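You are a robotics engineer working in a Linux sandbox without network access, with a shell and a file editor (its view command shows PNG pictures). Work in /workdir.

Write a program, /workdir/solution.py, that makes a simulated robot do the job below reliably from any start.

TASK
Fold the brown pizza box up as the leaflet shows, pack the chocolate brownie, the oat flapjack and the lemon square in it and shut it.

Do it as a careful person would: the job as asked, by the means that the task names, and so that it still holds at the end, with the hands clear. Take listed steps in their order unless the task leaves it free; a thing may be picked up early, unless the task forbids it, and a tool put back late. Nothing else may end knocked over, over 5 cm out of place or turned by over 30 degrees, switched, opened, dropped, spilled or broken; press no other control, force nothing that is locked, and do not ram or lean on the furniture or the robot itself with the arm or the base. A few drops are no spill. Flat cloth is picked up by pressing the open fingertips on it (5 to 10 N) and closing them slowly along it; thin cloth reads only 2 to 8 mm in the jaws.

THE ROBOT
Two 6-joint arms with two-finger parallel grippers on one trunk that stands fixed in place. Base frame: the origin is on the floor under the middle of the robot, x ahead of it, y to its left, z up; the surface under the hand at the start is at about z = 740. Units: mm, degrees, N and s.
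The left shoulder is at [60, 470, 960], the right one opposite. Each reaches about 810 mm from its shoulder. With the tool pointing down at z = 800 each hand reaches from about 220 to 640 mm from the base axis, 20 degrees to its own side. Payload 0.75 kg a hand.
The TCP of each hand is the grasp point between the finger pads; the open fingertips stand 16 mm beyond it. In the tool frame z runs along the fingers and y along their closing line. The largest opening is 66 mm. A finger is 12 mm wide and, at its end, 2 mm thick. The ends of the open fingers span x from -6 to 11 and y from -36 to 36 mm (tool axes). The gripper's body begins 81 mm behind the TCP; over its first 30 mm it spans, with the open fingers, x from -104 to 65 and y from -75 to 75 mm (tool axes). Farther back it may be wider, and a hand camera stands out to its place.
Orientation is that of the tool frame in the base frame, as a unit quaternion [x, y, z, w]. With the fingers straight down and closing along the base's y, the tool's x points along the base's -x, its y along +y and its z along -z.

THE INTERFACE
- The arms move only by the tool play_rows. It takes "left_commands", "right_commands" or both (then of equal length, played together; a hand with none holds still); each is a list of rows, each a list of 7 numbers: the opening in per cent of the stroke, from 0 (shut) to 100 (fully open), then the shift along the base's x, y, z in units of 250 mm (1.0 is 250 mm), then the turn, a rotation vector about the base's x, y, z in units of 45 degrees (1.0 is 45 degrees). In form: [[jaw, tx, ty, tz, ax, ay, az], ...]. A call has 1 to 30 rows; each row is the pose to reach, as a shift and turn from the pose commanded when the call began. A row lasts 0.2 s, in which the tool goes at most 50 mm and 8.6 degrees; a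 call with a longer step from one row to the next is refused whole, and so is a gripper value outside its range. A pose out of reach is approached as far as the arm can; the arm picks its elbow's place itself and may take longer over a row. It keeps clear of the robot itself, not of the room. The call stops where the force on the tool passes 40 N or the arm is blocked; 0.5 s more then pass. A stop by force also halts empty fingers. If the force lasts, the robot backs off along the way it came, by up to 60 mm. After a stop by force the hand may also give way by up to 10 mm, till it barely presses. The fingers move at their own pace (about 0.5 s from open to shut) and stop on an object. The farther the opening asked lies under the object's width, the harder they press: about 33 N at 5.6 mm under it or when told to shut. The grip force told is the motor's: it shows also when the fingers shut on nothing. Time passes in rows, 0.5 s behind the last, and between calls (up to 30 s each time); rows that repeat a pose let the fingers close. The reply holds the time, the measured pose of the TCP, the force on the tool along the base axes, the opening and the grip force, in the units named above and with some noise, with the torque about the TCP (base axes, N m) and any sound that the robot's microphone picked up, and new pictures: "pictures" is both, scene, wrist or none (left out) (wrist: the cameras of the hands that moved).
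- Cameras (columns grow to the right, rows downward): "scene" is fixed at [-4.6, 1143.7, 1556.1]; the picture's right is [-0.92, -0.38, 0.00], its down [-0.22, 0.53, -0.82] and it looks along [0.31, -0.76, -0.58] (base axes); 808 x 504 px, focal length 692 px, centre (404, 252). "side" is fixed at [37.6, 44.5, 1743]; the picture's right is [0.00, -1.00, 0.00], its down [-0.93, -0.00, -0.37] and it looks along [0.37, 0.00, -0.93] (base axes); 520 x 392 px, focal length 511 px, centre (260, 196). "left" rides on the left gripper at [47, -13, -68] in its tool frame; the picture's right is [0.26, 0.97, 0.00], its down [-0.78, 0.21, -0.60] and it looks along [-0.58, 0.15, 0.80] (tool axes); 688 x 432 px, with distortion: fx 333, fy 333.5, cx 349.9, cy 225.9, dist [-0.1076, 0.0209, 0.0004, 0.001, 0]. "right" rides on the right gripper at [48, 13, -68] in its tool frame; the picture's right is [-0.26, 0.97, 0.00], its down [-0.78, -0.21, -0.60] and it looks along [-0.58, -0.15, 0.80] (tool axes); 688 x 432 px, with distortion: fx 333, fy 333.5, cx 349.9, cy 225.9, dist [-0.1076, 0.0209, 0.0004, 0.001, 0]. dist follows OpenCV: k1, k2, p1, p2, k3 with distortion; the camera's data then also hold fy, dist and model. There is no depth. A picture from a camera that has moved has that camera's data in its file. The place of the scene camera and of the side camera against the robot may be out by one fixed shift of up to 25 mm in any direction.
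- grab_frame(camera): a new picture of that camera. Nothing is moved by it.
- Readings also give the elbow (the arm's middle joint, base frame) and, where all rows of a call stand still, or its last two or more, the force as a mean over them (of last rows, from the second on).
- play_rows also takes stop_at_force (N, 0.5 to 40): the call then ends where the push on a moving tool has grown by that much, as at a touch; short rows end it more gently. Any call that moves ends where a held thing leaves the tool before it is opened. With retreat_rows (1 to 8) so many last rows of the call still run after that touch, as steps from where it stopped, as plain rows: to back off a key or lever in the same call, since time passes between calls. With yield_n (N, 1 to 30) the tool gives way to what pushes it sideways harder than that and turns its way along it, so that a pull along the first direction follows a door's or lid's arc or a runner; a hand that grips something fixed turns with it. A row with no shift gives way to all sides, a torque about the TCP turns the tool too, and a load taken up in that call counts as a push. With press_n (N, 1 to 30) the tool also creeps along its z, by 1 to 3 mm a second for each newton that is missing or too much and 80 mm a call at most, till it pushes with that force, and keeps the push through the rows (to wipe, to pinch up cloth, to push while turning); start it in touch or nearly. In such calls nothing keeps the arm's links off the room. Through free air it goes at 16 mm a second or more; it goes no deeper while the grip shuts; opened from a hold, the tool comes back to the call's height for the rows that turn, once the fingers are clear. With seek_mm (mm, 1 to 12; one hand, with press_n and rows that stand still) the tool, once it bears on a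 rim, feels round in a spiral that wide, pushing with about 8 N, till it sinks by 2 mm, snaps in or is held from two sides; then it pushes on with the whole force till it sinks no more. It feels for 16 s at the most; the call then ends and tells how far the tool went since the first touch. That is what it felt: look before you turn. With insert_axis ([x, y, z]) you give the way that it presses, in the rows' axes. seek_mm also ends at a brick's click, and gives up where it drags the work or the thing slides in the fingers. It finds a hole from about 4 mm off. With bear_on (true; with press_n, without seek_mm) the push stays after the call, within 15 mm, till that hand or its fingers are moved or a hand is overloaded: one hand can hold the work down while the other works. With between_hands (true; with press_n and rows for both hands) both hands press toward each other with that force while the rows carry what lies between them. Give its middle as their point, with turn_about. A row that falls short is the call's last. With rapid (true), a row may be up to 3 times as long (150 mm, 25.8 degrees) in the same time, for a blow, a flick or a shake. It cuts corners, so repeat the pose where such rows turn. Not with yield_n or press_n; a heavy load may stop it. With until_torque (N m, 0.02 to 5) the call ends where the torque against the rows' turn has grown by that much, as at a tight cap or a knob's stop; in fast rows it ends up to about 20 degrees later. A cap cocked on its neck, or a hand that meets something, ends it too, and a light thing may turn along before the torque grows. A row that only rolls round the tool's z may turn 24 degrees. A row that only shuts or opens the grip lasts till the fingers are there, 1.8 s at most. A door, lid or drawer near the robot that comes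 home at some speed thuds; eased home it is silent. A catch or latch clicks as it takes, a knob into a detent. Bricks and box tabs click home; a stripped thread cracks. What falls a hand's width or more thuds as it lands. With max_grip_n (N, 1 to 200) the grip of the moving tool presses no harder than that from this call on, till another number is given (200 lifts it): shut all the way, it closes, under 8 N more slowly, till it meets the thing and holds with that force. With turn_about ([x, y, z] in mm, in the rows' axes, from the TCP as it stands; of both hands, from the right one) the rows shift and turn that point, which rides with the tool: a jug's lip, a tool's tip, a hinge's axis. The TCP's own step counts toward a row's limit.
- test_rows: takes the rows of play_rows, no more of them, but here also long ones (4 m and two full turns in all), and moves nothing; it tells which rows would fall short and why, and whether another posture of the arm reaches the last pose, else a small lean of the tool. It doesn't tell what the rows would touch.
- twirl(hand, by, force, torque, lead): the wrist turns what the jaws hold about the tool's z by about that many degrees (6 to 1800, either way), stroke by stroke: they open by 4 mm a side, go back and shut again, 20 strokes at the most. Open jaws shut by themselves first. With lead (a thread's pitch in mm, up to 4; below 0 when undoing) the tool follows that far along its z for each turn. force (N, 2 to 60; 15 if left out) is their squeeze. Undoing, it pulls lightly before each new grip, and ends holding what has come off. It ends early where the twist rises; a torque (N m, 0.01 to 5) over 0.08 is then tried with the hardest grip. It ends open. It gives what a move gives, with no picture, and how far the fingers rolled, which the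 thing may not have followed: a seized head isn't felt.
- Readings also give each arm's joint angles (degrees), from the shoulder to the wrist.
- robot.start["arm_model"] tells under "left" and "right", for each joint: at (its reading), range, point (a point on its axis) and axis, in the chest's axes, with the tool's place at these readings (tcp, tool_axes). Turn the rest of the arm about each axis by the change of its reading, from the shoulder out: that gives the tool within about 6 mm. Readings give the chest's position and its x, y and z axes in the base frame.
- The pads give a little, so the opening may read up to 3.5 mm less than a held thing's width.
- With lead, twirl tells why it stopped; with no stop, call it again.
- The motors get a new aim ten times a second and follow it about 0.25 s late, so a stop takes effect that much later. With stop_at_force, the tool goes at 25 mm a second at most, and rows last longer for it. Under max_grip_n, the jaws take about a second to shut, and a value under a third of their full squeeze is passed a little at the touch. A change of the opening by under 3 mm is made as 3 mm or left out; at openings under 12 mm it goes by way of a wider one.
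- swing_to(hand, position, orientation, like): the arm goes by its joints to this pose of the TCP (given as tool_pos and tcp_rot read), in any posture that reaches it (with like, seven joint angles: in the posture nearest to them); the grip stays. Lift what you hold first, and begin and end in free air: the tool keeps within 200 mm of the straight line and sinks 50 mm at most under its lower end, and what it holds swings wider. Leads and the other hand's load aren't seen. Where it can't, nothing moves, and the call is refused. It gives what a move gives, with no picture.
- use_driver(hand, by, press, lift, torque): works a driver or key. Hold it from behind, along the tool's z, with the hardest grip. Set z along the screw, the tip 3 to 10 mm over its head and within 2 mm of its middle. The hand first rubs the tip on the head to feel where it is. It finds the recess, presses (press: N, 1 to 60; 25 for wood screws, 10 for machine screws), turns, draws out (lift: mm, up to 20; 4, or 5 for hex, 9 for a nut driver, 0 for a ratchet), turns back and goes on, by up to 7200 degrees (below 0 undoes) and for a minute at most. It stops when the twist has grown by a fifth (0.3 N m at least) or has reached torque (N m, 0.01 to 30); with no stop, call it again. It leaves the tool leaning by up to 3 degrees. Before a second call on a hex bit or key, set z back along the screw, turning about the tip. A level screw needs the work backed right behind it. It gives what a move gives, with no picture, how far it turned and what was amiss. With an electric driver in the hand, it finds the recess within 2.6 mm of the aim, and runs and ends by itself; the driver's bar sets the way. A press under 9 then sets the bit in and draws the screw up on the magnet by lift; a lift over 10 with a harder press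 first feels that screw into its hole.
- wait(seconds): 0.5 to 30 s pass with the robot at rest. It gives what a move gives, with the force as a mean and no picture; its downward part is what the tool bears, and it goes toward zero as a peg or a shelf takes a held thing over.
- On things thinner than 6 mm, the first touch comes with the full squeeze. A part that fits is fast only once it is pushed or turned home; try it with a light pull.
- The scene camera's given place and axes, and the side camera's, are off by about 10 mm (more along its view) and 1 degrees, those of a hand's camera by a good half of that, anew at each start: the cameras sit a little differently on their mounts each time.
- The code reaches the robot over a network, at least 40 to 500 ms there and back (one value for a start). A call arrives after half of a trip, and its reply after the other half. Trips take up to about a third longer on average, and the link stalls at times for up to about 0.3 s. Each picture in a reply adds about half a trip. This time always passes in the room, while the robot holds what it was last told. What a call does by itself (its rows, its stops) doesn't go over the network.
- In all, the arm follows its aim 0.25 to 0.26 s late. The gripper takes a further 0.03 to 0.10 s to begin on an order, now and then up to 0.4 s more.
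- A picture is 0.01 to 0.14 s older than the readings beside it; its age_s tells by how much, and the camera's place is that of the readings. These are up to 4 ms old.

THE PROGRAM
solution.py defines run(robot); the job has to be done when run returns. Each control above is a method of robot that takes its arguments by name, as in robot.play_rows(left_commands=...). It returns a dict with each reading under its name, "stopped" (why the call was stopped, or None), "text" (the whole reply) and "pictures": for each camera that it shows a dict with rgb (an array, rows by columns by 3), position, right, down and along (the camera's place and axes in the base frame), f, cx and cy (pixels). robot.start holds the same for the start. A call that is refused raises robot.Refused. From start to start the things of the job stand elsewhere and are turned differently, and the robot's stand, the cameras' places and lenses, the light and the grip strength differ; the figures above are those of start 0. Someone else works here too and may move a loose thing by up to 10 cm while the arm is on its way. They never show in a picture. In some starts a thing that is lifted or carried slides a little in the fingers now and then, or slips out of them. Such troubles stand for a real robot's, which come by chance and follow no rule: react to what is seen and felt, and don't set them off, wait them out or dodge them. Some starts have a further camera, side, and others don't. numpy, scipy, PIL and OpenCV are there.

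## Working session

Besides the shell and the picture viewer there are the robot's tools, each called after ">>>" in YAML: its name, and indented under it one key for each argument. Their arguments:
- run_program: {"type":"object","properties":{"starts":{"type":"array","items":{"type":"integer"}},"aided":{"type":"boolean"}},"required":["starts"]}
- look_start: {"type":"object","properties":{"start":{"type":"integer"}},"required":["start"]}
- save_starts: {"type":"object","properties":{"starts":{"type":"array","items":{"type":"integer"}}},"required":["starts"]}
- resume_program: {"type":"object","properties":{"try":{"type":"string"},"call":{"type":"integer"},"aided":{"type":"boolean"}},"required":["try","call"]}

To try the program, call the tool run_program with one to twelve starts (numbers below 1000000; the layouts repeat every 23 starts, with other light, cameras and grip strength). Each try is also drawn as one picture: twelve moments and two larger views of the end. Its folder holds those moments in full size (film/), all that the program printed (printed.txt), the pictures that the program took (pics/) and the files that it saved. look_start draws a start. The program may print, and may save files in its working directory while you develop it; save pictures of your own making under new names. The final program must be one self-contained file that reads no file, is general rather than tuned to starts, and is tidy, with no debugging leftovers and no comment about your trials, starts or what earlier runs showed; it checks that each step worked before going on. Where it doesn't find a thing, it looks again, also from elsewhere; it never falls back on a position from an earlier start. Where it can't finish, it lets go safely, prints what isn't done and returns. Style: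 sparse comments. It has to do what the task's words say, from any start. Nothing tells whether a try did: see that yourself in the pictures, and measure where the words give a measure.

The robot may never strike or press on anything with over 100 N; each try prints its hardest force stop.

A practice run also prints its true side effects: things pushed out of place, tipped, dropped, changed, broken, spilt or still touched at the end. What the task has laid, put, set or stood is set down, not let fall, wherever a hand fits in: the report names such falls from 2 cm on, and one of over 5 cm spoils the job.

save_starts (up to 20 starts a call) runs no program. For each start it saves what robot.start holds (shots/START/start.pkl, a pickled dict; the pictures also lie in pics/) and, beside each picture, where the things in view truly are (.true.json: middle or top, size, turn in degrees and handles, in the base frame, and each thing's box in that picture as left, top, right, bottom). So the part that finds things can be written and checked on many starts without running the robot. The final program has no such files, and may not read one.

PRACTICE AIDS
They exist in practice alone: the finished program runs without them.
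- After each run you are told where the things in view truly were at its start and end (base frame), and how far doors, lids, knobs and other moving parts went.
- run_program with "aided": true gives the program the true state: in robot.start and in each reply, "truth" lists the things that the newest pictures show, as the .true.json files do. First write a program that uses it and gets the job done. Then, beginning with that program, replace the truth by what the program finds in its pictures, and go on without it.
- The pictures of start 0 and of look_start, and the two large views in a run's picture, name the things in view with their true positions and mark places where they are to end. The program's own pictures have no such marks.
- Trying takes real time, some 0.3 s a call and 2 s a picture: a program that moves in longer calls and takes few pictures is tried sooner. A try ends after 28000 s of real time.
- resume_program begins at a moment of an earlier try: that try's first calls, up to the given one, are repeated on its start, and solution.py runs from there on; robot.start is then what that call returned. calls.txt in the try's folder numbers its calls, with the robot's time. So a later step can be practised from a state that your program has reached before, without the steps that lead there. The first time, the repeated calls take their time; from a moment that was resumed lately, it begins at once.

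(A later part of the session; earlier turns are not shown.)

```bash
cd /workdir; cat src/see.py src/cake.py; cat d.sh; cat tmp/sk.py
```

```text
FINGERS = [[(0, 120), (232, 102), (235, 165), (112, 432), (0, 432)], [(455, 160), (688, 242), (688, 432), (462, 432), (430, 205)]]
BROWN = 0.17


def camera_pose(picture):
    return np.array(picture['position'], float), Rot.from_matrix(np.c_[picture['right'], picture['down'], picture['along']]).as_matrix()


class View:
    """A picture, and where its camera stood; hand names the gripper whose open fingers are in it."""

    def __init__(self, picture, p, R, gains=(1, 1, 1), hand=None):
        self.p, self.R = p, R
        self.focal, self.centre = vec(picture['f'], picture.get('fy', picture['f'])), vec(picture['cx'], picture['cy'])
        self.dist = picture.get('dist', (0,) * 5)
        self.rgb = cv2.GaussianBlur(picture['rgb'].astype(np.float32), (0, 0), 0.8)
        red, green, blue = cv2.split((self.rgb + 10) * np.float32(gains))
        self.tint, self.redness, self.warmth, self.light = np.log(red / blue), np.log(red / green), red - blue, np.log(green)
        # Overexposed card is warmer than it shows.
        self.tint += 0.1 * np.clip((self.rgb[..., 0] - 245) / 10, 0, 1) * np.clip((245 - self.rgb[..., 2]) / 15, 0, 1)
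        self.open = np.ones(red.shape, np.float32)
        for finger in FINGERS if hand else ():
            cv2.fillPoly(self.open, [np.int32([(u if hand == 'left' else 695 - u, v) for u, v in finger])], 0)
        dark = cv2.morphologyEx(np.uint8(self.rgb.max(2) < 0.36 * np.percentile(self.rgb.max(2), 95)), cv2.MORPH_OPEN, np.ones((5, 5)))
        self.clear = self.open * (1 - cv2.dilate(dark, np.ones((7, 7))))

    def project(self, P):
        Q = (P - self.p) @ self.R
        x, y = (Q[..., i] / np.maximum(Q[..., 2], 1) for i in (0, 1))
        k1, k2, p1, p2, k3 = self.dist
        r = x * x + y * y
        g = 1 + r * (k1 + r * (k2 + r * k3))
        uv = np.stack([x * g + 2 * p1 * x * y + p2 * (r + 2 * x * x), y * g + p1 * (r + 2 * y * y) + 2 * p2 * x * y], -1)
        return np.where((r > 3)[..., None], -9, uv * self.focal + self.centre - 0.5).astype(np.float32)

    def sample(self, P, *layers):
        """The layers' values at a two-dimensional array of points; 0 outside the picture."""
        uv = self.project(P)
        return [cv2.remap(layer, uv, None, cv2.INTER_LINEAR) for layer in layers]

    def edges(self, box, reach):
        """Looks across the box's expected edges for the real ones, up to reach mm away."""
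        P, N, which, cut, free = box.contour(self.p)
        uv = self.project(np.array([P, P + N]))
        pixel = 1 / np.clip(np.linalg.norm(uv[1] - uv[0], axis=1), 0.05, 20)
        step = np.maximum(0.7 * pixel, reach / 15)
        offset = step[:, None] * np.arange(-19, 20)
        warmth, tint, light, clear, opened = self.sample(
            P[:, None] + offset[..., None] * N[:, None], self.warmth, self.tint, self.light, self.clear, self.open)

        def drop(a):
            return a[:, 1:-5] + a[:, 2:-4] - a[:, 4:-2] - a[:, 5:-1]

        outline = drop(warmth) / 60 * (tint[:, :-6] > BROWN) * (tint[:, :-6] - tint[:, 6:] > 0.12) * (np.minimum(clear[:, :-6], clear[:, 6:]) > 0.99)
        inner = abs(drop(light)) / 0.25 * (np.minimum(tint[:, :-6], tint[:, 6:]) > BROWN) * (np.minimum(opened[:, :-6], opened[:, 6:]) > 0.99)
        strength = np.where(free[:, None], outline, inner)
        best = (strength * (abs(offset[:, 3:-3]) < (reach + 0.7 * pixel)[:, None]))[:, 1:-1].argmax(1) + 1
        rows = np.arange(len(P))
        a, b, c = (strength[rows, best + i] for i in (-1, 0, 1))
        miss = offset[rows, best + 3] + step * np.clip(0.5 * (a - c) / np.minimum(a - 2 * b + c, -1e-6), -0.5, 0.5)
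        shown = np.where(free, clear[:, 15:24].min(1), opened[:, 15:24].min(1)) > 0.99
        found = (b > 0.5) & (b >= np.maximum(a, c)) & (abs(miss) < reach + pixel)
        return Edges(P, N, which, free, miss, np.hypot(0.6 * pixel, 0.3 + 0.2 * cut), shown, found)


Edges = namedtuple('Edges', 'points normals which free miss noise shown found')


def fit(box, views, creases=(), reaches=(16, 10, 6, 4, 2.5, 2), firm=(0.6, 0.12), slack=(20, 10), skip=()):
    """Moves the box, the named creases and, as far as firm lets them, the cameras onto the edges in the views.

    Each crease comes with the doubt about its angle. Returns the box, the share of its outline that was met,
    and the information matrix of the unknowns.
    """
    box, count = box.bent({}), 3 + len(creases)
    spread = np.r_[slack[0], slack[0], slack[1], [creases[name] for name in creases], np.tile(np.repeat(firm, 3), len(views))]
    total = np.zeros(len(spread))
    for reach in reaches:
        frames, rows, misses, noises, shown = box.frames(), [], [], [], 0
        for i, view in enumerate(views):
            e = view.edges(box, reach)
            use = e.found & (e.free | (reach < 3)) & ~np.isin(e.which, skip)
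            P, N = e.points[use], e.normals[use]
            J = np.zeros((len(P), len(spread)))
            J[:, :2], J[:, 2] = N[:, :2], np.radians(np.cross(P - box(0, 0, 0), N)[:, 2])
            for k, name in enumerate(creases):
                (R, t), panel = frames[name], PANELS[name]
                J[:, 3 + k] = np.radians(np.cross(P - R @ panel.hinge - t, N) @ R @ np.cross(panel.out, Z)) * np.isin(e.which[use], carried(name))
            J[:, count + 6 * i:count + 6 * i + 6] = -np.c_[N, np.radians(np.cross(P - view.p, N))]
            rows.append(J)
            misses.append(e.miss[use])
            noises.append(e.noise[use] * np.where(e.free[use], 1, 3))
            shown += (e.shown & e.free).sum()
        J, miss, noise = np.concatenate(rows), np.concatenate(misses), np.concatenate(noises)
        x = np.zeros(len(spread))
        for scale in reach / np.arange(1.5, 7):
            width = np.hypot(noise, scale)
            weight = 0.2 / width ** 2 / (1 + ((miss - J @ x) / width) ** 2) ** 2
            H = J.T @ (J * weight[:, None]) + np.diag(spread ** -2.0)
            x = np.linalg.solve(H, J.T @ (weight * miss) - total / spread ** 2)
        total += x
        box.x, box.y, box.yaw = vec(box.x, box.y, box.yaw) + x[:3]
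        for name, change in zip(creases, x[3:]):
            box.angle[name] += change
        for view, change in zip(views, x[count:].reshape(-1, 6)):
            view.p, view.R = view.p + change[:3], spin(change[3:]) @ view.R
    met = sum((e.found & e.free & (abs(e.miss) < 3 * e.noise)).sum() for e in (view.edges(box, 3) for view in views))
    return box, met / max(shown, 30), H


def tally(box, views):
    """For each panel, how much of its edges should show and how much of that is found."""
    edges = [view.edges(box, 1.5) for view in views]
    return [sum(np.bincount(e.which, e.shown * np.where(e.free, 1, 0.6) * (e.found | every), len(PANELS)) for e in edges) for every in (True, False)]


def merit(box, views):
    shown, found = tally(box, views)
    return 1.5 * found.sum() - 0.5 * shown.sum()


def scan(box, views, name, low, high):
    """The box with this crease at the angle that brings out the most edges."""
    angle = box.angle[name]
    return max((box.bent({name: a}) for a in np.arange(low, high + 1, 3.0)), key=lambda b: merit(b, views) - 0.03 * abs(b.angle[name] - angle))


def recognise(guess, views, unsure, lenient=False):
    """The box as the views show it, or None; unsure holds ranges for the creases that may have moved."""
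    doubts = {name: 3 + 7 * lenient for name, angle in guess.angle.items() if angle or name in unsure}
    doubts.update({name: 8 for name in EARS if guess.angle[name] < 20 < guess.angle[PANELS[name].parent]})
    box, met, H = fit(guess, views, doubts, reaches=(25, 16, 10, 6, 4, 2.5, 2), skip=[i for name in unsure for i in carried(name)])
    if np.linalg.inv(H).diagonal()[:2].max() > 3 ** 2:
        return None
    if unsure:
        fits = []
        for shape in (box, *(box.bent({name: pick(span) for name, span in unsure.items()}) for pick in (min, np.mean)))[:len(unsure)]:
            for name in [name for name in PANELS if name in unsure]:
                shape = scan(shape, views, name, *unsure[name])
            fits += [fit(shape, views, {**doubts, **dict.fromkeys(unsure, doubt)}, reaches=reaches)
                     for doubt, reaches in ((20, (16, 10, 6, 4, 2.5, 2)), (4, (4, 2.5, 2)))]
        box, met, _ = max(fits, key=lambda fitted: merit(fitted[0], views))
    return box if met > (0.75 if lenient else 0.85) else None


class Grid:
    """Square cells on a level plane."""

    def __init__(self, centre, half, cell, z=TABLE):
        self.cell, self.low = cell, np.array(centre[:2]) - half
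        x, y = (self.low[i] + cell * np.arange(int(2 * np.broadcast_to(half, 2)[i] / cell) + 1) for i in (0, 1))
        self.points = np.dstack([*np.meshgrid(x, y), np.full((len(y), len(x)), z)])

    def cover(self, shapes, eye=None):
        """The cells that convex bodies hide from the eye, or from straight above."""
        mask = np.zeros(self.points.shape[:2], np.uint8)
        for P in shapes:
            if eye is not None:
                P = eye + (P - eye) * ((eye[2] - self.points[0, 0, 2]) / np.maximum(eye[2] - P[:, 2:], 20))
            cv2.fillConvexPoly(mask, cv2.convexHull(np.int32(8 * (P[:, :2] - self.low) / self.cell)), 1, shift=3)
        return mask


def balance(views):
    """Gains for red, green and blue that take the camera's cast off the flat blank, the warmest large thing in view."""
    points = Grid((490, 150), (170, 400), 10).points
    tint, redness, clear = np.concatenate([view.sample(points, view.tint, view.redness, view.clear) for view in views], 1)
    card = (clear > 0.99) & (abs(tint - np.percentile(tint[clear > 0.99], 88)) < 0.06)
    red, blue = 0.12 - np.median(redness[card]), 0.4 - np.median(tint[card])
    return np.exp([red, 0, red - blue])


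def search(box, views, span, turns):
    """The place, within span mm and so many degrees, at which the box's outline covers the most card."""
    grid, inner = Grid(box(0, 70, 0), 400 + span, 4), Grid(box(0, 70, 0), 400, 4)
    cards = []
    for view in views:
        tint, clear = view.sample(grid.points, view.tint, view.clear)
        cards.append(np.clip((tint - BROWN) * 10, -1, 1) * clear)
    ranked = []
    for yaw in box.yaw + np.arange(-turns, turns + 1, 3):
        shapes = box.moved(box.x, box.y, yaw).corners()
        score = sum(cv2.matchTemplate(card, np.float32(inner.cover(shapes, view.p)), cv2.TM_CCORR) for card, view in zip(cards, views))
        _, most, _, (i, j) = cv2.minMaxLoc(score)
        ranked.append((most, box.x + 4 * i - span, box.y + 4 * j - span, yaw))
    return box.moved(*max(ranked)[1:])


class Table:
    """Where the table's near edge runs, and how far each place on it is from the other things."""

    def __init__(self, box, views):
        self.grid = grid = Grid((450, 200), (400, 650), 4)
        card, around = (cv2.dilate(grid.cover(box.corners()), np.ones((n, n))) > 0 for n in (5, 25))
        bare, seen, steps, looks = np.zeros((4, *card.shape))
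        for view in views:
            tint, light, clear, opened = view.sample(grid.points, view.tint, view.light, view.clear, view.open)
            usable = cv2.erode(np.uint8((opened > 0.99) & ~card), np.ones((1, 5)))
            steps[:, 2:-2] += (abs(light[:, 4:] - light[:, :-4]) + 2 * abs(tint[:, 4:] - tint[:, :-4]) > 0.16) * usable[:, 2:-2]
            looks += usable
            ring = around & ~card & (clear > 0.99)
            if ring.sum() > 300:
                bare += (clear > 0.99) & (abs(tint - np.median(tint[ring])) < 0.08)
                seen += clear > 0.99
        # Of the long straight steps in colour, the table's edge is the last one ahead of the robot.
        near = (abs(grid.points[..., 1] - 250) < 450) & (grid.points[..., 0] < 420) & (looks > 0)
        share = (near * steps / np.maximum(looks, 1)).sum(0) / np.maximum(near.sum(0), 50)
        self.edge = grid.points[0, share > 0.75 * share.max(), 0].max() - 6
        free = (bare > 0.25 * seen) | card | (grid.points[..., 0] < self.edge + 16)
        free = cv2.morphologyEx(np.uint8(free), cv2.MORPH_CLOSE, np.ones((5, 5)))
        self.gap = grid.cell * (cv2.distanceTransform(free, cv2.DIST_L2, 5) - cv2.distanceTransform(1 - free, cv2.DIST_L2, 5))

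    def room(self, box, points):
        """The least gap between points of the box and other things; a raised point may stand over the board's rim."""
        cells = np.int32(((points @ box.R.T + box(0, 0, 0))[:, :2] - self.grid.low) / self.grid.cell + 0.5)
        i, j = np.clip(cells, 0, np.array(self.gap.shape[::-1]) - 1).T
        return (self.gap[j, i] + 16 * (points[:, 2] > 14)).min()


ERRORS = vec(1, 1, 1, 3, 3, 3, 6, 4, 1.5, 4, 4, 4, 0.6, 0.6, 0.6)


def sight(box, view, rough):
    """Where a camera of unknown error stood against the flat blank, and how well that is known; None if it can't tell."""
    seen = search(box, [view], 120, 12) if rough else box
    for first in ((25,), (50, 50, 40, 30, 25), (60, 60, 40, 40, 25))[:3 if rough else 1]:
        seen, met, H = fit(seen, [view], reaches=(*first, 16, 10, 6, 4, 2.5, 2), firm=(20, 8), slack=(1e-3, 1e-3))
        if met > 0.9:
            spread = np.linalg.inv(H[3:, 3:]) + np.diag([0.4] * 3 + [0.07] * 3) ** 2
            return seen.local(view.p), seen.R.T @ view.R, np.linalg.cholesky(np.linalg.inv(spread)).T


def calibrate(box, sights):
    """Finds the blank's place and the arms' errors that explain the sights; tells which share of them agrees."""
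    arms = list(sights)

    def misses(x):
        placed, out = box.moved(*x[:3]), []
        for arm, error in zip(arms, x[3:].reshape(-1, 15)):
            for q, p, R, weight in sights[arm]:
                eye, axes = arm.camera(q, error)
                out.append(weight @ np.r_[placed(*p) - eye, rotvec(placed.R @ R @ axes.T)])
        return np.array(out)

    x = np.r_[box.x, box.y, box.yaw, np.concatenate([arm.error for arm in arms])]
    trust = np.ones((sum(map(len, sights.values())), 1))
    for _ in range(4):
        x = least_squares(lambda x: np.r_[(misses(x) * trust).ravel(), x[3:] / np.tile(ERRORS, len(arms))], x, max_nfev=4).x
        size = np.linalg.norm(misses(x), axis=1, keepdims=True)
        trust = 1 / np.sqrt(1 + (size / max(4, np.median(size))) ** 4)
    for arm, error in zip(arms, x[3:].reshape(-1, 15)):
        arm.error = error
    return box.moved(*x[:3]), np.mean(size < 7)


CAKES = {'chocolate brownie': (46, 46, 20), 'oat flapjack': (70, 34, 19), 'lemon square': (56, 40, 19)}
# Weights of tint, redness and light that bring each cake out, and the likeness asked for; glare on the icing calls for a second set.
HUES = {'chocolate brownie': [(0, 1, -0.25, 0.68)], 'oat flapjack': [(1, -1, 0, 0.8)], 'lemon square': [(1, -1, 0, 0.8), (1, -2.3, 0, 0.69)]}
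BOARD = 8.0
GENTLE = 2.5


class Cake:
    def __init__(self, name, p, yaw):
        self.name, self.p, self.yaw, self.size = name, p, yaw, vec(*CAKES[name])

    def corners(self):
        return self.p + np.array(list(product((-0.5, 0.5), (-0.5, 0.5), (0, 1)))) * self.size @ turn(Z, self.yaw).T

    def rim(self, eye, *gaps):
        """Points so many mm outside of the outline that the cake has from the eye, level with its top."""
        P, top = self.corners(), self.p[2] + self.size[2]
        P = eye + (P - eye) * (eye[2] - top) / (eye[2] - P[:, 2:])
        a = P[cv2.convexHull(np.float32(P[:, :2]), returnPoints=False)[:, 0]]
        rim = np.array([(p + t * (q - p), unit(np.cross(q - p, Z))) for p, q in zip(a, np.roll(a, -1, 0))
                        if np.linalg.norm(q - p) > 25 for t in np.linspace(0.1, 0.9, 12)])
        return np.array([rim[:, 0] + gap * rim[:, 1] for gap in gaps])

    def contrast(self, view, gap):
        hue, opened = view.sample(self.rim(view.p, -gap, -gap / 2, gap / 2, gap), view.hue, view.open)
        return (hue[:2] - hue[2:]).mean(0) * (opened.min(0) > 0.99)

    def refined(self, view):
        def moved(x):
            return Cake(self.name, self.p + (*x[:2], 0), self.yaw + 2 * x[2])

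        x = np.zeros(3)
        for gap in (5, 2):
            x = minimize(lambda x: -np.tanh(3 * moved(x).contrast(view, gap)).mean(), x, method='Nelder-Mead',
                         options={'initial_simplex': np.r_[[x], x + gap / 2 * np.eye(3)], 'xatol': 0.1}).x
        return moved(x)

    def likeness(self, view):
        """The share of the outline along which the picture shows this cake's colour ending."""
        contrast = self.contrast(view, 3)
        redness, tint = map(np.median, view.sample(self.rim(view.p, -9), view.redness, view.tint))
        return np.mean(contrast > max(0.05, 0.3 * np.median(contrast))) * (tint > BROWN) * ((redness > 0.44 * tint) == ('brownie' in self.name))

    def settled(self, view, box):
        """The cake put on what it is seen to lie on: the box's floor, the board or the table."""
        tint, clear = view.sample(Grid(self.p, 200, 8).points, view.tint, view.clear)
        around, seen = view.sample(self.rim(view.p, 6, 9), view.tint, view.open)
        board = np.percentile(around[seen > 0.99], 70) > np.percentile(tint[clear > 0.99], 15) + 0.1
        z = TABLE + (CARD if abs(box.local(self.p)[:2]).max() < 85 else BOARD * board)
        ray = self.p + self.size[2] / 2 * Z - view.p
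        return Cake(self.name, self.p + ray * (z - self.p[2]) / ray[2], self.yaw).refined(view)

    def inside(self, box, spare=0):
        """Whether the cake lies on the box's floor, clear of where the lid's wings and flap come down."""
        x, y, _ = box.local(self.corners()).T
        return abs(x).max() < 71 - spare and -73 + spare < y.min() and y.max() < 85 - spare


def candidates(view, name, centre, half, box):
    top = TABLE + BOARD + CAKES[name][2]
    grid, patch = Grid(centre, half + 60, 3, top), Grid(centre, 60, 3, top)
    hue, seen = view.sample(grid.points, view.hue, view.open)
    seen *= (box.cast(view.p, grid.points.reshape(-1, 3)).min(0) > 1).reshape(seen.shape)
    scores = []
    for yaw in range(0, 180, 15):
        body = patch.cover([Cake(name, vec(*centre[:2], TABLE + BOARD), yaw).corners()], view.p)
        (n, a, aa), (m, b, bb) = ([cv2.filter2D(seen * hue ** k, -1, np.float32(part / part.sum()), borderType=cv2.BORDER_CONSTANT) for k in range(3)]
                                  for part in (body, cv2.dilate(body, np.ones((7, 7))) - body))
        a, aa, b, bb = a / (n + 1e-3), aa / (n + 1e-3), b / (m + 1e-3), bb / (m + 1e-3)
        scores.append((a - b) / np.sqrt(abs(aa - a * a) + abs(bb - b * b) + 0.004) * (n > 0.9) * (m > 0.6))
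    scores = np.array(scores)
    for _ in range(3):
        k, j, i = np.unravel_index(scores.argmax(), scores.shape)
        if scores[k, j, i] > 0.8:
            yield Cake(name, vec(*grid.points[j, i, :2], TABLE + BOARD), 15.0 * k).refined(view).settled(view, box)
        scores[:, max(j - 12, 0):j + 12, max(i - 12, 0):i + 12] = 0


def spot(view, name, centre, half, box):
    """The cake, if the view shows it within half mm of the centre; else None."""
    for a, b, c, enough in HUES[name]:
        view.hue = a * view.tint + b * view.redness + c * view.light
        best = max(candidates(view, name, centre, half, box), key=lambda cake: cake.likeness(view), default=None)
        if best and best.likeness(view) > enough:
            return best


PAD = vec(3.5, 0, 8)
HOVER = vec(14, 0, -105)
Grasp = namedtuple('Grasp', 'cost arm width heading lean aside')


def grasp_pose(grasp, p, swing=0.0):
    """The tool at a cake whose underside is at p."""
    R = turn(Z, grasp.heading + swing) @ frame(-Z, Y) @ turn(Y, grasp.lean) @ turn(X, grasp.aside)
    rise = 4 + 6 * abs(sin(grasp.lean)) + 8 * cos(grasp.lean) + grasp.width / 2 * abs(sin(grasp.aside))
    return p + rise * Z - R @ PAD, R


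def holds(grasp):
    return abs(grasp.arm.width() - grasp.width + 3) < 7


def fits(box, cakes, p, R, jaw):
    """Whether the gripper stands clear of the box and the cakes."""
    body = [(x, y, -81) for x in range(-104, 66, 13) for y in range(-75, 76, 15)] + [(x, y, -55) for x in (30, 48, 65) for y in (-35, 0, 35)]
    fingers = [(x * (8.5 + 0.2 * h) + 2.5, y * (jaw / 2 + 2 + 0.33 * h), 16 - h) for x in (-1, 0, 1) for y in (-1, 1) for h in range(0, 90, 8)]
    points = p + np.array(body + fingers) @ R.T
    x, y, z = box.local(points).T
    walls = (abs(x) < 90) & (abs(y + 1.5) < 94) & ((abs(x) > 79.5) | (abs(y - 2) > 79.5))
    lid = (abs(x) < 90) & (y > 89) & (z < ((y - 89) * sin(box.angle['back']) + 44) / cos(min(box.angle['back'], 80)))
    touching = [(abs((points - cake.p) @ turn(Z, cake.yaw)) < cake.size * (0.5, 0.5, 1) + 2).all(1).any() for cake in cakes]
    return not (lid.any() or (walls & (z < 55)).any() or any(touching))


def grasps(arms, box, cake, others):
    """The ways in which a hand can take the cake, the most upright first."""
    found = []
    for arm, quarter, lean, aside in product(arms, range(4), range(-35, 36, 5), (0, -10, 10)):
        width = cake.size[1 - quarter % 2]
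        grasp = Grasp(abs(lean) + 3 * abs(aside) + 40 * (width > 50), arm, width, cake.yaw + 90 * quarter, lean, aside)
        p, R = grasp_pose(grasp, cake.p)
        if (width < 60 and arm.spans(p, R) and fits(box, others, p, R, min(66, width + 20))
                and arm.ease([(p + R @ HOVER, R), (p, R), (p + 61 * Z, R)]) > 3):
            found.append(grasp)
    return sorted(found, key=lambda grasp: grasp.cost)


def carriage(box, grasp, start, goal, swing):
    """Poses that take a cake from above its place to above the goal, low except over the box's wall; a cake may slide down in the jaws."""
    way = [(start + t * (goal - start), t * swing) for t in np.linspace(0, 1, 13)]
    return [grasp_pose(grasp, vec(*p[:2], TABLE + np.interp(abs(box.local(p)[:2]).max(), (140, 175), (69, 45))), a) for p, a in way]


def delivery(box, others, cake, options, goal):
    """The best grasp, and the turn on the way, with which the cake can be set down at the goal."""
    for grasp in options:
        a, b = (p - grasp.arm.points[1] for p in (cake.p, goal))
        natural = np.degrees(np.arctan2(b[1], b[0]) - np.arctan2(a[1], a[0]))
        for swing in natural + np.array(sorted(range(-135, 136, 15), key=abs)):
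            p, R = grasp_pose(grasp, goal, swing)
            if (p[0] > 290 and grasp.arm.spans(p + 66 * Z, R, 4) and Cake(cake.name, goal, cake.yaw + swing).inside(box, 4)
                    and fits(box, others, p, R, grasp.width + 12) and grasp.arm.ease(carriage(box, grasp, cake.p, goal, swing)[::3] + [(p, R)]) > 3):
                return grasp, swing


def packing(arms, box, cakes, names, pull=ORIGIN):
    """Finds places in the box for the named cakes, each with room for any turn; returns the first one's, with its grasp and turn."""
    lying = [cake for cake in cakes.values() if cake.name not in names]
    radius = {name: np.hypot(*CAKES[name][:2]) / 2 for name in names}
    options = {name: grasps(arms, box, cakes[name], [cake for cake in cakes.values() if cake.name != name]) for name in names}

    @cache
    def gap(p):
        return min([99] + [np.linalg.norm(np.maximum(abs((box(*p, 0) - c.p) @ turn(Z, c.yaw)) - c.size / 2, 0)[:2]) for c in lying])

    @cache
    def plan(name, p):
        return delivery(box, lying, cakes[name], options[name], box(*p, CARD))

    ranked = []
    for places in product(*[list(product(np.linspace(r - 72, 72 - r, 5), np.linspace(r - 68, 77 - r, 5))) for r in radius.values()]):
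        chosen = list(zip(names, places))
        room = min([8] + [gap(p) - radius[name] for name, p in chosen]
                   + [np.hypot(p[0] - q[0], p[1] - q[1]) - radius[a] - radius[b] for (a, p), (b, q) in combinations(chosen, 2)])
        if room > 0 and all(plan(*choice) for choice in chosen):
            ranked.append((sum(plan(*choice)[0].cost for choice in chosen) - 3 * room - pull @ box(*places[0], 0), places[0]))
    if ranked:
        p = min(ranked)[1]
        return box(*p, CARD), *plan(names[0], p)
#!/bin/bash
# d.sh RUN [from] [to]
f=$(ls -d /workdir/runs/$1* | head -1); [ -d /workdir/runs/$1 ] && f=/workdir/runs/$1
awk -v a=${2:-0} -v b=${3:-99999} '$1>=a && $1<=b' $f/detail.txt | grep -v -E "${SKIP:-look\.|snap|hold\.|land\.|slide|park|sync}" | cut -c1-${W:-130}
import sys,re
# one line per stroke
for run in sys.argv[1:]:
    print(run); cur=None; ang={}
    for l in open(f'/workdir/runs/{run}/detail.txt'):
        for k,v in re.findall(r' (LS|RS|IW|LW|RW|FL)=(-?\d+)(?!\d*\()',l) if ' see' not in l and '==' not in l else (): ang[k]=int(v)
        f=re.search(r'\] F\[ *(-?\d+) +(-?\d+) +(-?\d+)\] w(\d+)/(\d+)',l)
        if 'land.touch' in l: cur=[l.split()[0],f't{f[3]}']; a0=dict(ang)
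        elif cur and 'stroke.grip' in l: cur.append(f'g{f[3]} w{f[4]}/{f[5]}'); n=1
        elif cur and 'stroke.roll' in l and len(cur)>2: cur.append(f'r{f[3]} w{f[4]}/{f[5]} '+' '.join(re.findall(r'(?:LS|RS|IW|LW|RW|FL)=-?\d+',l)))
        elif cur and 'bend.move' in l and cur[-1]!='bend': cur.append('bend')
        elif cur and 'STOP' in l: cur.append('STOP')
        elif cur and ' see' in l and 'True' in l: print('  ',*cur,'->',l.split()[4] if len(l.split())>4 else ''); cur=None
```

```bash
cd /workdir; cp -r src src_bak13; for r in runs/105_* runs/106_*; do echo $r; grep -E "STOP|again" $r/detail.txt | cut -c1-170; done
```

```text
runs/105_start23
695 the right hand cannot reach [ 418. -207.  872.]; trying again
727 the right hand cannot reach [ 418. -207.  872.]; trying again
runs/105_start34
69 STOP stroke.roll.move l[-102   21   15] F[0 0 2] w52/0 stopped in row 9 (left hand): the force on the tool passed its limit at 40 N (the readings
70 the left hand was stopped: stopped in row 9 (left hand): the force on the tool passed its limit at 40 N (the readings are from after the stop); the commanded pose is n
runs/105_start37
155 STOP stroke.roll.move l[-97  19  10] F[ 2 -2  2] w45/0 stopped in row 6 (left hand): the force on the tool passed its limit at 40 N (the readings
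156 the left hand was stopped: stopped in row 6 (left hand): the force on the tool passed its limit at 40 N (the readings are from after the stop); the commanded pose is 
176 STOP stroke.rock.move l[-92  21  19] F[-1  1  4] w40/11 stopped in row 2 (left hand): the force on the tool passed its limit at 40 N (the readings
177 the left hand was stopped: stopped in row 2 (left hand): the force on the tool passed its limit at 40 N (the readings are from after the stop); the commanded pose is 
395 STOP latch.pinch_wall.move l[ -1 -84  10] F[  5 -10   2] w8/20 stopped in row 7 (left hand): the force on the tool passed its limit at 40 N (the readings
396 the left hand was stopped: stopped in row 7 (left hand): the force on the tool passed its limit at 40 N (the readings are from after the stop); the commanded pose is 
runs/105_start38
165 STOP sweep.rock.move l[57 20 13] F[-1  1  2] w24/2 stopped in row 22 (left hand): the held thing left the tool; the commanded pose is now the
834 the lid does not stay shut; trying again
runs/105_start39
runs/105_start40
94 STOP stroke.roll.move l[-99  19  11] F[ 4 -3  4] w48/0 stopped in row 8 (left hand): the force on the tool passed its limit at 40 N (the readings
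95 the left hand was stopped: stopped in row 8 (left hand): the force on the tool passed its limit at 40 N (the readings are from after the stop); the commanded pose is n
runs/105_start41
runs/105_start42
runs/106_start46
112 STOP sweep.rock.move l[-55   1  12] F[1 0 7] w21/4 stopped in row 23 (left hand): the held thing left the tool; the commanded pose is now the
184 STOP sweep.rock.move l[57 22 13] F[2 0 2] w20/3 stopped in row 22 (left hand): the force on the tool passed its limit at 40 N (the reading
185 the left hand was stopped: stopped in row 22 (left hand): the force on the tool passed its limit at 40 N (the readings are from after the stop); the commanded pose is
402 STOP double_wall.roll.move r[ -5 -80  18] F[-5 -5  0] w32/1 stopped in row 4 (right hand): the held thing left the tool; the commanded pose is now the
800 STOP shut.tuck_lid.move r[ -5 -68  63] F[1 1 0] w32/1 stopped in row 6 (right hand): the held thing left the tool; the commanded pose is now the
runs/106_start47
121 STOP sweep.rock.move l[-56  20  12] F[-3  0  4] w22/3 stopped in row 21 (left hand): the held thing left the tool; the commanded pose is now the
runs/106_start48
109 STOP stroke.rock.move l[-91  21   9] F[-4  1 -1] w10/2 stopped in row 2 (left hand): the force on the tool passed its limit at 40 N (the readings
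110 the left hand was stopped: stopped in row 2 (left hand): the force on the tool passed its limit at 40 N (the readings are from after the stop); the commanded pose is 
597 STOP stroke.roll.move l[  0 315   9] F[0 0 4] w31/4 stopped in row 7 (left hand): the force on the tool passed its limit at 40 N (the readings
598 the left hand was stopped: stopped in row 7 (left hand): the force on the tool passed its limit at 40 N (the readings are from after the stop); the commanded pose is 
runs/106_start49
466 STOP stroke.rock.move l[-86 233  17] F[ 2 -1  3] w35/5 stopped in row 2 (left hand): the force on the tool passed its limit at 40 N (the readings
467 the left hand was stopped: stopped in row 2 (left hand): the force on the tool passed its limit at 40 N (the readings are from after the stop); the commanded pose is 
747 STOP carry.carry.move r[ 124 -163   59] F[2 2 0] w16/0 stopped in row 5 (right hand): the held thing left the tool; the commanded pose is now the
748 the right hand was stopped: stopped in row 5 (right hand): the held thing left the tool; the commanded pose is now the measured one; trying again
791 STOP carry.carry.move r[ 123 -161   59] F[4 3 0] w13/0 stopped in row 5 (right hand): the held thing left the tool; the commanded pose is now the
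792 the right hand was stopped: stopped in row 5 (right hand): the held thing left the tool; the commanded pose is now the measured one; trying again
runs/106_start50
266 STOP stroke.roll.move l[ -20 -157   14] F[-1 -1  2] w44/3 stopped in row 9 (left hand): the force on the tool passed its limit at 40 N (the readings
267 the left hand was stopped: stopped in row 9 (left hand): the force on the tool passed its limit at 40 N (the readings are from after the stop); the commanded pose is 
750 STOP shut.tuck_lid.move r[ -3 -67  62] F[-2 -1  1] w32/0 stopped in row 3 (right hand): the held thing left the tool; the commanded pose is now the
runs/106_start51
159 STOP stroke.roll.move l[97 20 15] F[-6  4  1] w47/0 stopped in row 10 (left hand): the force on the tool passed its limit at 40 N (the reading
160 the left hand was stopped: stopped in row 10 (left hand): the force on the tool passed its limit at 40 N (the readings are from after the stop); the commanded pose is
runs/106_start52
97 STOP stroke.roll.move l[-99  20  10] F[ 5 -5  3] w40/5 stopped in row 8 (left hand): the force on the tool passed its limit at 40 N (the readings
98 the left hand was stopped: stopped in row 8 (left hand): the force on the tool passed its limit at 40 N (the readings are from after the stop); the commanded pose is n
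117 STOP stroke.roll.move l[-100   19   11] F[ 2 -2  6] w48/0 stopped in row 8 (left hand): the force on the tool passed its limit at 40 N (the readings
118 the left hand was stopped: stopped in row 8 (left hand): the force on the tool passed its limit at 40 N (the readings are from after the stop); the commanded pose is 
462 the box cannot be moved; trying again
runs/106_start67
118 STOP stroke.roll.move l[-98  21   8] F[ 2 -2  4] w44/4 stopped in row 6 (left hand): the force on the tool passed its limit at 40 N (the readings
119 the left hand was stopped: stopped in row 6 (left hand): the force on the tool passed its limit at 40 N (the readings are from after the stop); the commanded pose is 
138 STOP stroke.roll.move l[-98  19   8] F[4 0 4] w41/4 stopped in row 7 (left hand): the force on the tool passed its limit at 40 N (the readings
139 the left hand was stopped: stopped in row 7 (left hand): the force on the tool passed its limit at 40 N (the readings are from after the stop); the commanded pose is 
158 STOP stroke.roll.move l[-99  19   9] F[ 0  0 16] w46/6 stopped in row 7 (left hand): the force on the tool passed its limit at 40 N (the readings
159 the left hand was stopped: stopped in row 7 (left hand): the force on the tool passed its limit at 40 N (the readings are from after the stop); the commanded pose is 
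179 STOP stroke.rock.move l[-91  21  20] F[-7  2  2] w38/2 stopped in row 2 (left hand): the force on the tool passed its limit at 40 N (the readings
180 the left hand was stopped: stopped in row 2 (left hand): the force on the tool passed its limit at 40 N (the readings are from after the stop); the commanded pose is 
281 STOP sweep.rock.move l[58 21 14] F[ 2 -1  3] w32/0 stopped in row 22 (left hand): the held thing left the tool; the commanded pose is now the
543 STOP double_wall.roll.move r[ -1 -81  18] F[-5 -6  0] w24/2 stopped in row 3 (left hand): the force on the tool passed its limit at 40 N (the readings
544 the right hand was stopped: stopped in row 3 (left hand): the force on the tool passed its limit at 40 N (the readings are from after the stop); the commanded pose is
```

```bash
cd /workdir; python3 tmp/sk.py 106_start67 106_start52 106_start48 | cut -c1-110; SKIP='snap|hold\.|park|sync|gaze|slide\.(move|go)|hover|leave|peek.go' W=130 ./d.sh 106_start67 95 182
```

```text
106_start67
   83 t19 g26 w59/14 r2 w8/0 LS=0 -> LS=-1(0)
   94 t17 g26 w59/16 r7 w17/0 LS=8 -> LS=6(8)
   105 t19 g25 w59/8 r23 w52/7 LS=58 -> LS=25(26)
   115 t18 g25 w56/16 r4 w44/4 LS=45 r4 w44/4  -> LS=26(26)
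   134 t19 g25 w56/16 r4 w41/4 LS=46 r4 w41/4  -> LS=26(26)
   154 t21 g23 w55/14 r16 w46/6  r16 w46/6  -> LS=25(25)
   174 t19 g25 w57/16 r17 w33/13 LS=73 STOP -> LS=34(35)
   195 t18 g16 w23/6 bend -> LS=60(61)
   225 t18 g35 w57/14 r12 w27/0 RS=12 -> RS=11(12)
   239 t20 g32 w53/17 r15 w43/15 RS=55 -> RS=24(23)
   253 t22 g10 w36/13 r23 w34/16 RS=71 -> RS=36(35)
   265 t22 g10 w23/10 bend -> RS=65(64)
   386 t18 g30 w56/14 r8 w19/0  -> IW=-1(0)
   396 t19 g29 w57/16 r8 w0/0  -> IW=-2(-0)
   407 t19 g32 w57/8 r14 w50/6 IW=23 -> WT=0(4)
   417 t20 g27 w58/8 r10 w50/5 IW=23 -> WT=0(6)
   425 t20 g9 w56/8 r6 w46/7 IW=26 -> WT=0(5)
   434 t18 g14 w55/8 r9 w46/8 IW=26 -> WT=0(6)
   442 t21 g7 w54/6 r5 w44/6 IW=30 -> WT=0(5)
   451 t21 g9 w54/6 r7 w44/8 IW=32 -> WT=0(5)
   460 t21 g8 w56/8 r6 w41/7 IW=33 -> WT=0(5)
   469 t22 g7 w43/7 r14 w38/16 IW=43 -> WT=0(5)
   643 t20 g23 w55/13 r8 w29/0 LW=18 -> LW=18(18)
   653 t22 g19 w50/16 r15 w33/14 LW=62 -> LW=28(28)
   664 t20 g23 w48/15 r17 w25/13 LW=77 -> LW=32(32)
   676 t23 g13 w25/6 bend -> LW=58(60)
   697 t20 g31 w56/14 r1 w6/0 RW=15 -> RW=18(15)
   710 t19 g7 w39/5 r22 w35/16 RW=59 -> RW=26(26)
   722 t20 g11 w31/13 r24 w29/15 RW=73 -> RW=36(34)
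   733 t21 g9 w22/4 bend -> RW=60(60)
   759 t22 g24 w55/14 r14 w38/0 FL=36 -> FL=14(16)
   772 t23 g22 w55/9 r15 w43/5 FL=59 -> FL=24(28)
   783 t23 g19 w49/10 r16 w31/16 FL=49 -> FL=25(27)
   794 t23 g20 w44/7 r4 w3/14 FL=110 -> FL=54(55)
106_start52
   72 t22 g22 w58/13 r8 w29/0 LS=14 -> LS=11(14)
   82 t22 g26 w57/16 r23 w43/16 LS=56 -> LS=23(24)
   93 t20 g26 w55/16 r3 w40/5 LS=47 r3 w40/5  -> LS=25(24)
   114 t21 g24 w57/14 r6 w48/0  r6 w48/0  -> LS=23(22)
   134 t19 g24 w57/17 r18 w39/16 LS=66 -> LS=29(30)
   142 t19 g16 w34/6 r11 w4/17 LS=120 -> LS=62(63)
   170 t20 g30 w59/12 r6 w17/0 RS=9 -> RS=9(9)
   183 t20 g31 w58/16 r16 w44/16 RS=48 -> RS=19(18)
   198 t22 g6 w42/10 r18 w38/16 RS=65 -> RS=29(27)
   210 t21 g12 w32/8 r12 w3/19 LS=81 RS=122 -> RS=64(64)
   286 t18 g29 w58/13 r4 w0/0 IW=-1 -> IW=-1(-1)
   296 t20 g30 w57/16 r18 w43/16 IW=33 -> IW=8(10)
   308 t23 g26 w59/9 r16 w46/8 IW=43 -> IW=20(18)
   414 t20 g20 w55/12 r2 w9/0 LW=0 -> LW=-2(0)
   472 t18 g16 w54/13 r2 w12/0 LW=0 -> LW=1(0)
   506 t18 g22 w54/16 r12 w26/0 LW=17 -> LW=15(17)
   517 t20 g18 w54/8 r13 w38/3 LW=66 -> LW=33(33)
   525 t17 g14 w29/6 bend -> LW=58(59)
   555 t23 g26 w59/13 r1 w0/25 RW=11 -> RW=12(11)
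   569 t19 g29 w57/16 r15 w36/16 RW=49 -> RW=22(20)
   583 t20 g7 w43/4 r20 w32/16 RW=66 -> RW=30(32)
   594 t19 g7 w29/4 bend -> RW=62(62)
   618 t24 g19 w55/12 r3 w22/0 FL=14 -> FL=15(14)
   632 t22 g18 w50/10 r10 w39/3 FL=47 -> FL=18(20)
   643 t21 g20 w49/14 r14 w32/16 FL=55 -> FL=25(24)
   655 t22 g22 w48/14 r14 w31/16 FL=46 -> FL=27(24)
   667 t23 g24 w48/16 r13 w30/14 FL=53 -> FL=26(25)
   678 t20 g27 w48/17 r14 w31/15 FL=56 -> FL=28(26)
   689 t20 g24 w43/13 r19 w26/14 FL=70 -> FL=34(33)
   700 t18 g24 w29/6 bend -> FL=49(49)
106_start48
   72 t23 g22 w57/12 r6 w24/0 LS=3 -> LS=1(3)
   83 t24 g22 w58/16 r6 w16/0 LS=10 -> LS=5(8)
   94 t21 g20 w58/9 r23 w50/7 LS=56 -> LS=25(26)
   105 t24 g17 w37/6 r8 w4/20 LS=119 RS=1 STOP -> LS=63(63)
   145 t18 g34 w58/13 r12 w32/0 RS=12 -> RS=11(12)
   158 t21 g27 w60/10 r8 w44/8 RS=49 -> RS=23(22)
   169 t23 g8 w39/10 r20 w35/16 RS=70 -> RS=31(29)
   181 t22 g11 w21/7 bend -> RS=64(63)
   249 t20 g28 w57/13 r12 w25/0 IW=-0 -> IW=-1(-0)
   259 t21 g31 w57/16 r11 w0/0  -> IW=-1(-0)
   271 t19 g33 w58/9 r17 w49/6 IW=15 -> WT=0(7)
   282 t23 g26 w57/9 r20 w48/8 IW=24 -> WT=0(8)
   291 t21 g5 w49/4 r8 w46/10 IW=24 -> WT=0(8)
   300 t21 g10 w50/7 r7 w45/6 IW=26 -> WT=0(7)
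   309 t23 g6 w47/7 r8 w45/9 IW=27 -> WT=0(8)
   425 t23 g23 w56/13 r2 w20/0 LW=0 -> LW=-3(0)
   436 t23 g23 w54/16 r3 w21/0 LW=15 -> LW=14(15)
   447 t30 g19 w52/8 r8 w34/10 LW=60 -> LW=29(28)
   455 t31 g21 w43/16 r16 w22/12 LW=81 -> LW=38(38)
   464 t22 g10 w19/4 bend -> LW=70(70)
   484 t24 g27 w54/12 r3 w1/0 RW=0 -> RW=-1(0)
   495 t21 g32 w54/16 r8 w0/0 RW=8 -> RW=2(8)
   507 t19 g31 w54/10 r11 w36/9 RW=49 -> RW=23(24)
   520 t21 g9 w31/11 r26 w28/16 RW=74 -> RW=36(36)
   528 t22 g8 w25/3 bend -> RW=68(69)
   548 t21 g31 w56/12 r14 w34/0 FL=17 -> FL=11(14)
   561 t26 g27 w53/9 r9 w44/4 FL=56 -> FL=17(24)
   572 t20 g25 w48/16 r16 w31/16 FL=60 -> FL=27(28)
   583 t24 g17 w32/10 r20 w29/16 FL=50 -> FL=27(28)
   594 t22 g27 w50/16 r4 w31/4 FL=49 r4 w31/4  -> FL=27(28)
   613 t23 g22 w47/14 r16 w31/16 FL=48 -> FL=25(26)
   624 t24 g14 w30/6 r6 w2/18 FL=107 -> FL=56(56)
95 fold.stroke.move l[-102   20    2] F[-10   3  22] w59/6 T 443,302,-4
96 stroke.roll.move l[-102   20    2] F[-6  3 16] w59/6 LS=1
97 fold.stroke.move l[-102   20    2] F[-1  1 25] w59/6
98 fold.stroke.move l[-102   20    2] F[-5  2 27] w59/6
99 fold.stroke.grip l[-102   20    2] F[-1  1 26] w59/16
100 stroke.roll.move l[-94  22   9] F[-4  1  7] w17/0 T 438,303,-4 LS=8
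101 stroke.rock.move l[-119   22    3] F[ 6 -2 -2] w66/0 T 442,302,-4
102 fold.stroke.move l[-105   21  116] F[-1  1 -5] w66/0
103 see1 True 446,305,-4 LS=6(8)
104 stroke.land.move l[-106   21   11] F[2 0 2] w66/0
105 land.touch.move l[-105   21    1] F[-3  1 19] w66/0
106 fold.stroke.move l[-101   21    2] F[-9  2 23] w59/8
107 stroke.roll.move l[-101   21    2] F[-8  3 18] w59/8 LS=9
108 fold.stroke.move l[-101   21    2] F[-8  2 24] w59/8
109 fold.stroke.grip l[-101   21    2] F[-8  2 25] w59/8 T 442,302,-5
110 stroke.roll.move l[-93  21  20] F[-8  2 23] w52/7 LS=58
111 stroke.rock.move l[-106   20    3] F[ 4 -1 -2] w66/0 T 443,302,-4 LS=26
112 fold.stroke.move l[-105   19  116] F[ 0  1 -5] w66/0 T 444,302,-4
113 see1 True 447,305,-4 LS=25(26)
114 stroke.land.move l[-101   21   10] F[ 2 -1  4] w66/0
115 land.touch.move l[-100   21    1] F[-2  2 18] w66/0
116 fold.stroke.move l[-96  21   1] F[-7  4 23] w57/9 T 443,302,-4
117 fold.stroke.grip l[-97  21   1] F[-9  4 25] w56/16
118 stroke.roll.move l[-98  21   8] F[ 2 -2  4] w44/4 T 446,302,-4 LS=45
118 STOP stroke.roll.move l[-98  21   8] F[ 2 -2  4] w44/4 stopped in row 6 (left hand): the force on the tool passed its limit at
119 roll.move.restore r[ -55 -681  266] F[ 2  1 -2] w66/0
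119 the left hand was stopped: stopped in row 6 (left hand): the force on the tool passed its limit at 40 N (the readings are from
120 retire.withdraw.move l[-97  20   9] F[-4  1  3] w55/0 T 452,301,-4 LS=26
121 retire.withdraw.move l[-90  19  49] F[ 0  0 -6] w56/0
122 retire.withdraw.move l[-89  20 186] F[ 0  0 -6] w56/0
130 see2 True 456,304,-4 LS=26(26)
132 see1 True 456,303,-4 
133 stroke.land.move l[-100   19   12] F[1 0 4] w66/0
134 land.touch.move l[-100   19    1] F[-2  0 19] w66/0
135 stroke.land.move l[-100   19    2] F[-7  3 17] w66/0
136 fold.stroke.move l[-96  19   2] F[-4  1 22] w58/8
137 fold.stroke.grip l[-97  19   2] F[-6  1 25] w56/16
138 stroke.roll.move l[-98  19   8] F[4 0 4] w41/4 T 456,301,-4 LS=46
138 STOP stroke.roll.move l[-98  19   8] F[4 0 4] w41/4 stopped in row 7 (left hand): the force on the tool passed its limit at 40
139 roll.move.restore r[ -75 -688  262] F[ 0  0 -3] w66/0
139 the left hand was stopped: stopped in row 7 (left hand): the force on the tool passed its limit at 40 N (the readings are from
140 retire.withdraw.move l[-98  19  10] F[-3  0  2] w52/0 T 461,300,-4 LS=26
141 retire.withdraw.move l[-89  17  50] F[ 0  0 -6] w53/0 T 462,300,-4
142 retire.withdraw.move l[-88  18 185] F[ 0  0 -5] w53/0
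150 see2 True 465,303,-4 LS=26(26)
152 see1 True 466,304,-4 
153 stroke.land.move l[-100   20   10] F[2 0 2] w66/0
154 land.touch.move l[-100   20    1] F[-2  1 21] w65/0
155 stroke.land.move l[-100   20    1] F[-7  3 18] w65/0
156 fold.stroke.move l[-97  20   2] F[-7  2 19] w57/8
157 fold.stroke.grip l[-97  20   2] F[-8  1 23] w55/14 LS=27
158 stroke.roll.move l[-99  19   9] F[ 0  0 16] w46/6 T 470,300,-4
158 STOP stroke.roll.move l[-99  19   9] F[ 0  0 16] w46/6 stopped in row 7 (left hand): the force on the tool passed its limit at
159 roll.move.restore r[ -87 -688  264] F[3 1 0] w66/0 T 471,300,-4
159 the left hand was stopped: stopped in row 7 (left hand): the force on the tool passed its limit at 40 N (the readings are from
160 retire.withdraw.move l[-96  18  10] F[0 0 0] w54/0 T 473,300,-3 LS=25
161 retire.withdraw.move l[-91  20  51] F[-2  0 -5] w54/0
162 retire.withdraw.move l[-90  20 185] F[ 0  1 -5] w54/0
170 see2 True 477,303,-3 LS=25(25)
172 see1 True 477,303,-3 
173 stroke.land.move l[-100   21   11] F[ 2 -2  3] w66/0
174 land.touch.move l[-100   21    1] F[-2  1 19] w66/0
175 stroke.land.move l[-100   21    1] F[-6  4 19] w66/0
176 fold.stroke.move l[-96  21   2] F[-4  1 22] w58/9
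177 fold.stroke.grip l[-96  20   2] F[-6  1 25] w57/16 T 473,299,-3
178 stroke.roll.move l[-92  20  19] F[-7  2 17] w33/13 T 479,300,-3 LS=73
179 stroke.rock.move l[-91  21  20] F[-7  2  2] w38/2 T 483,300,-3 LS=62
179 STOP stroke.rock.move l[-91  21  20] F[-7  2  2] w38/2 stopped in row 2 (left hand): the force on the tool passed its limit at
180 rock.move.restore r[-104 -687  261] F[ 0 -1 -3] w66/0 T 484,300,-3 LS=57
180 the left hand was stopped: stopped in row 2 (left hand): the force on the tool passed its limit at 40 N (the readings are from
181 retire.withdraw.move l[-92  20  25] F[-4  2  3] w65/0 T 489,299,-3 LS=35
182 retire.withdraw.move l[-75  20  57] F[-1  0 -5] w66/0 T 490,299,-3
```

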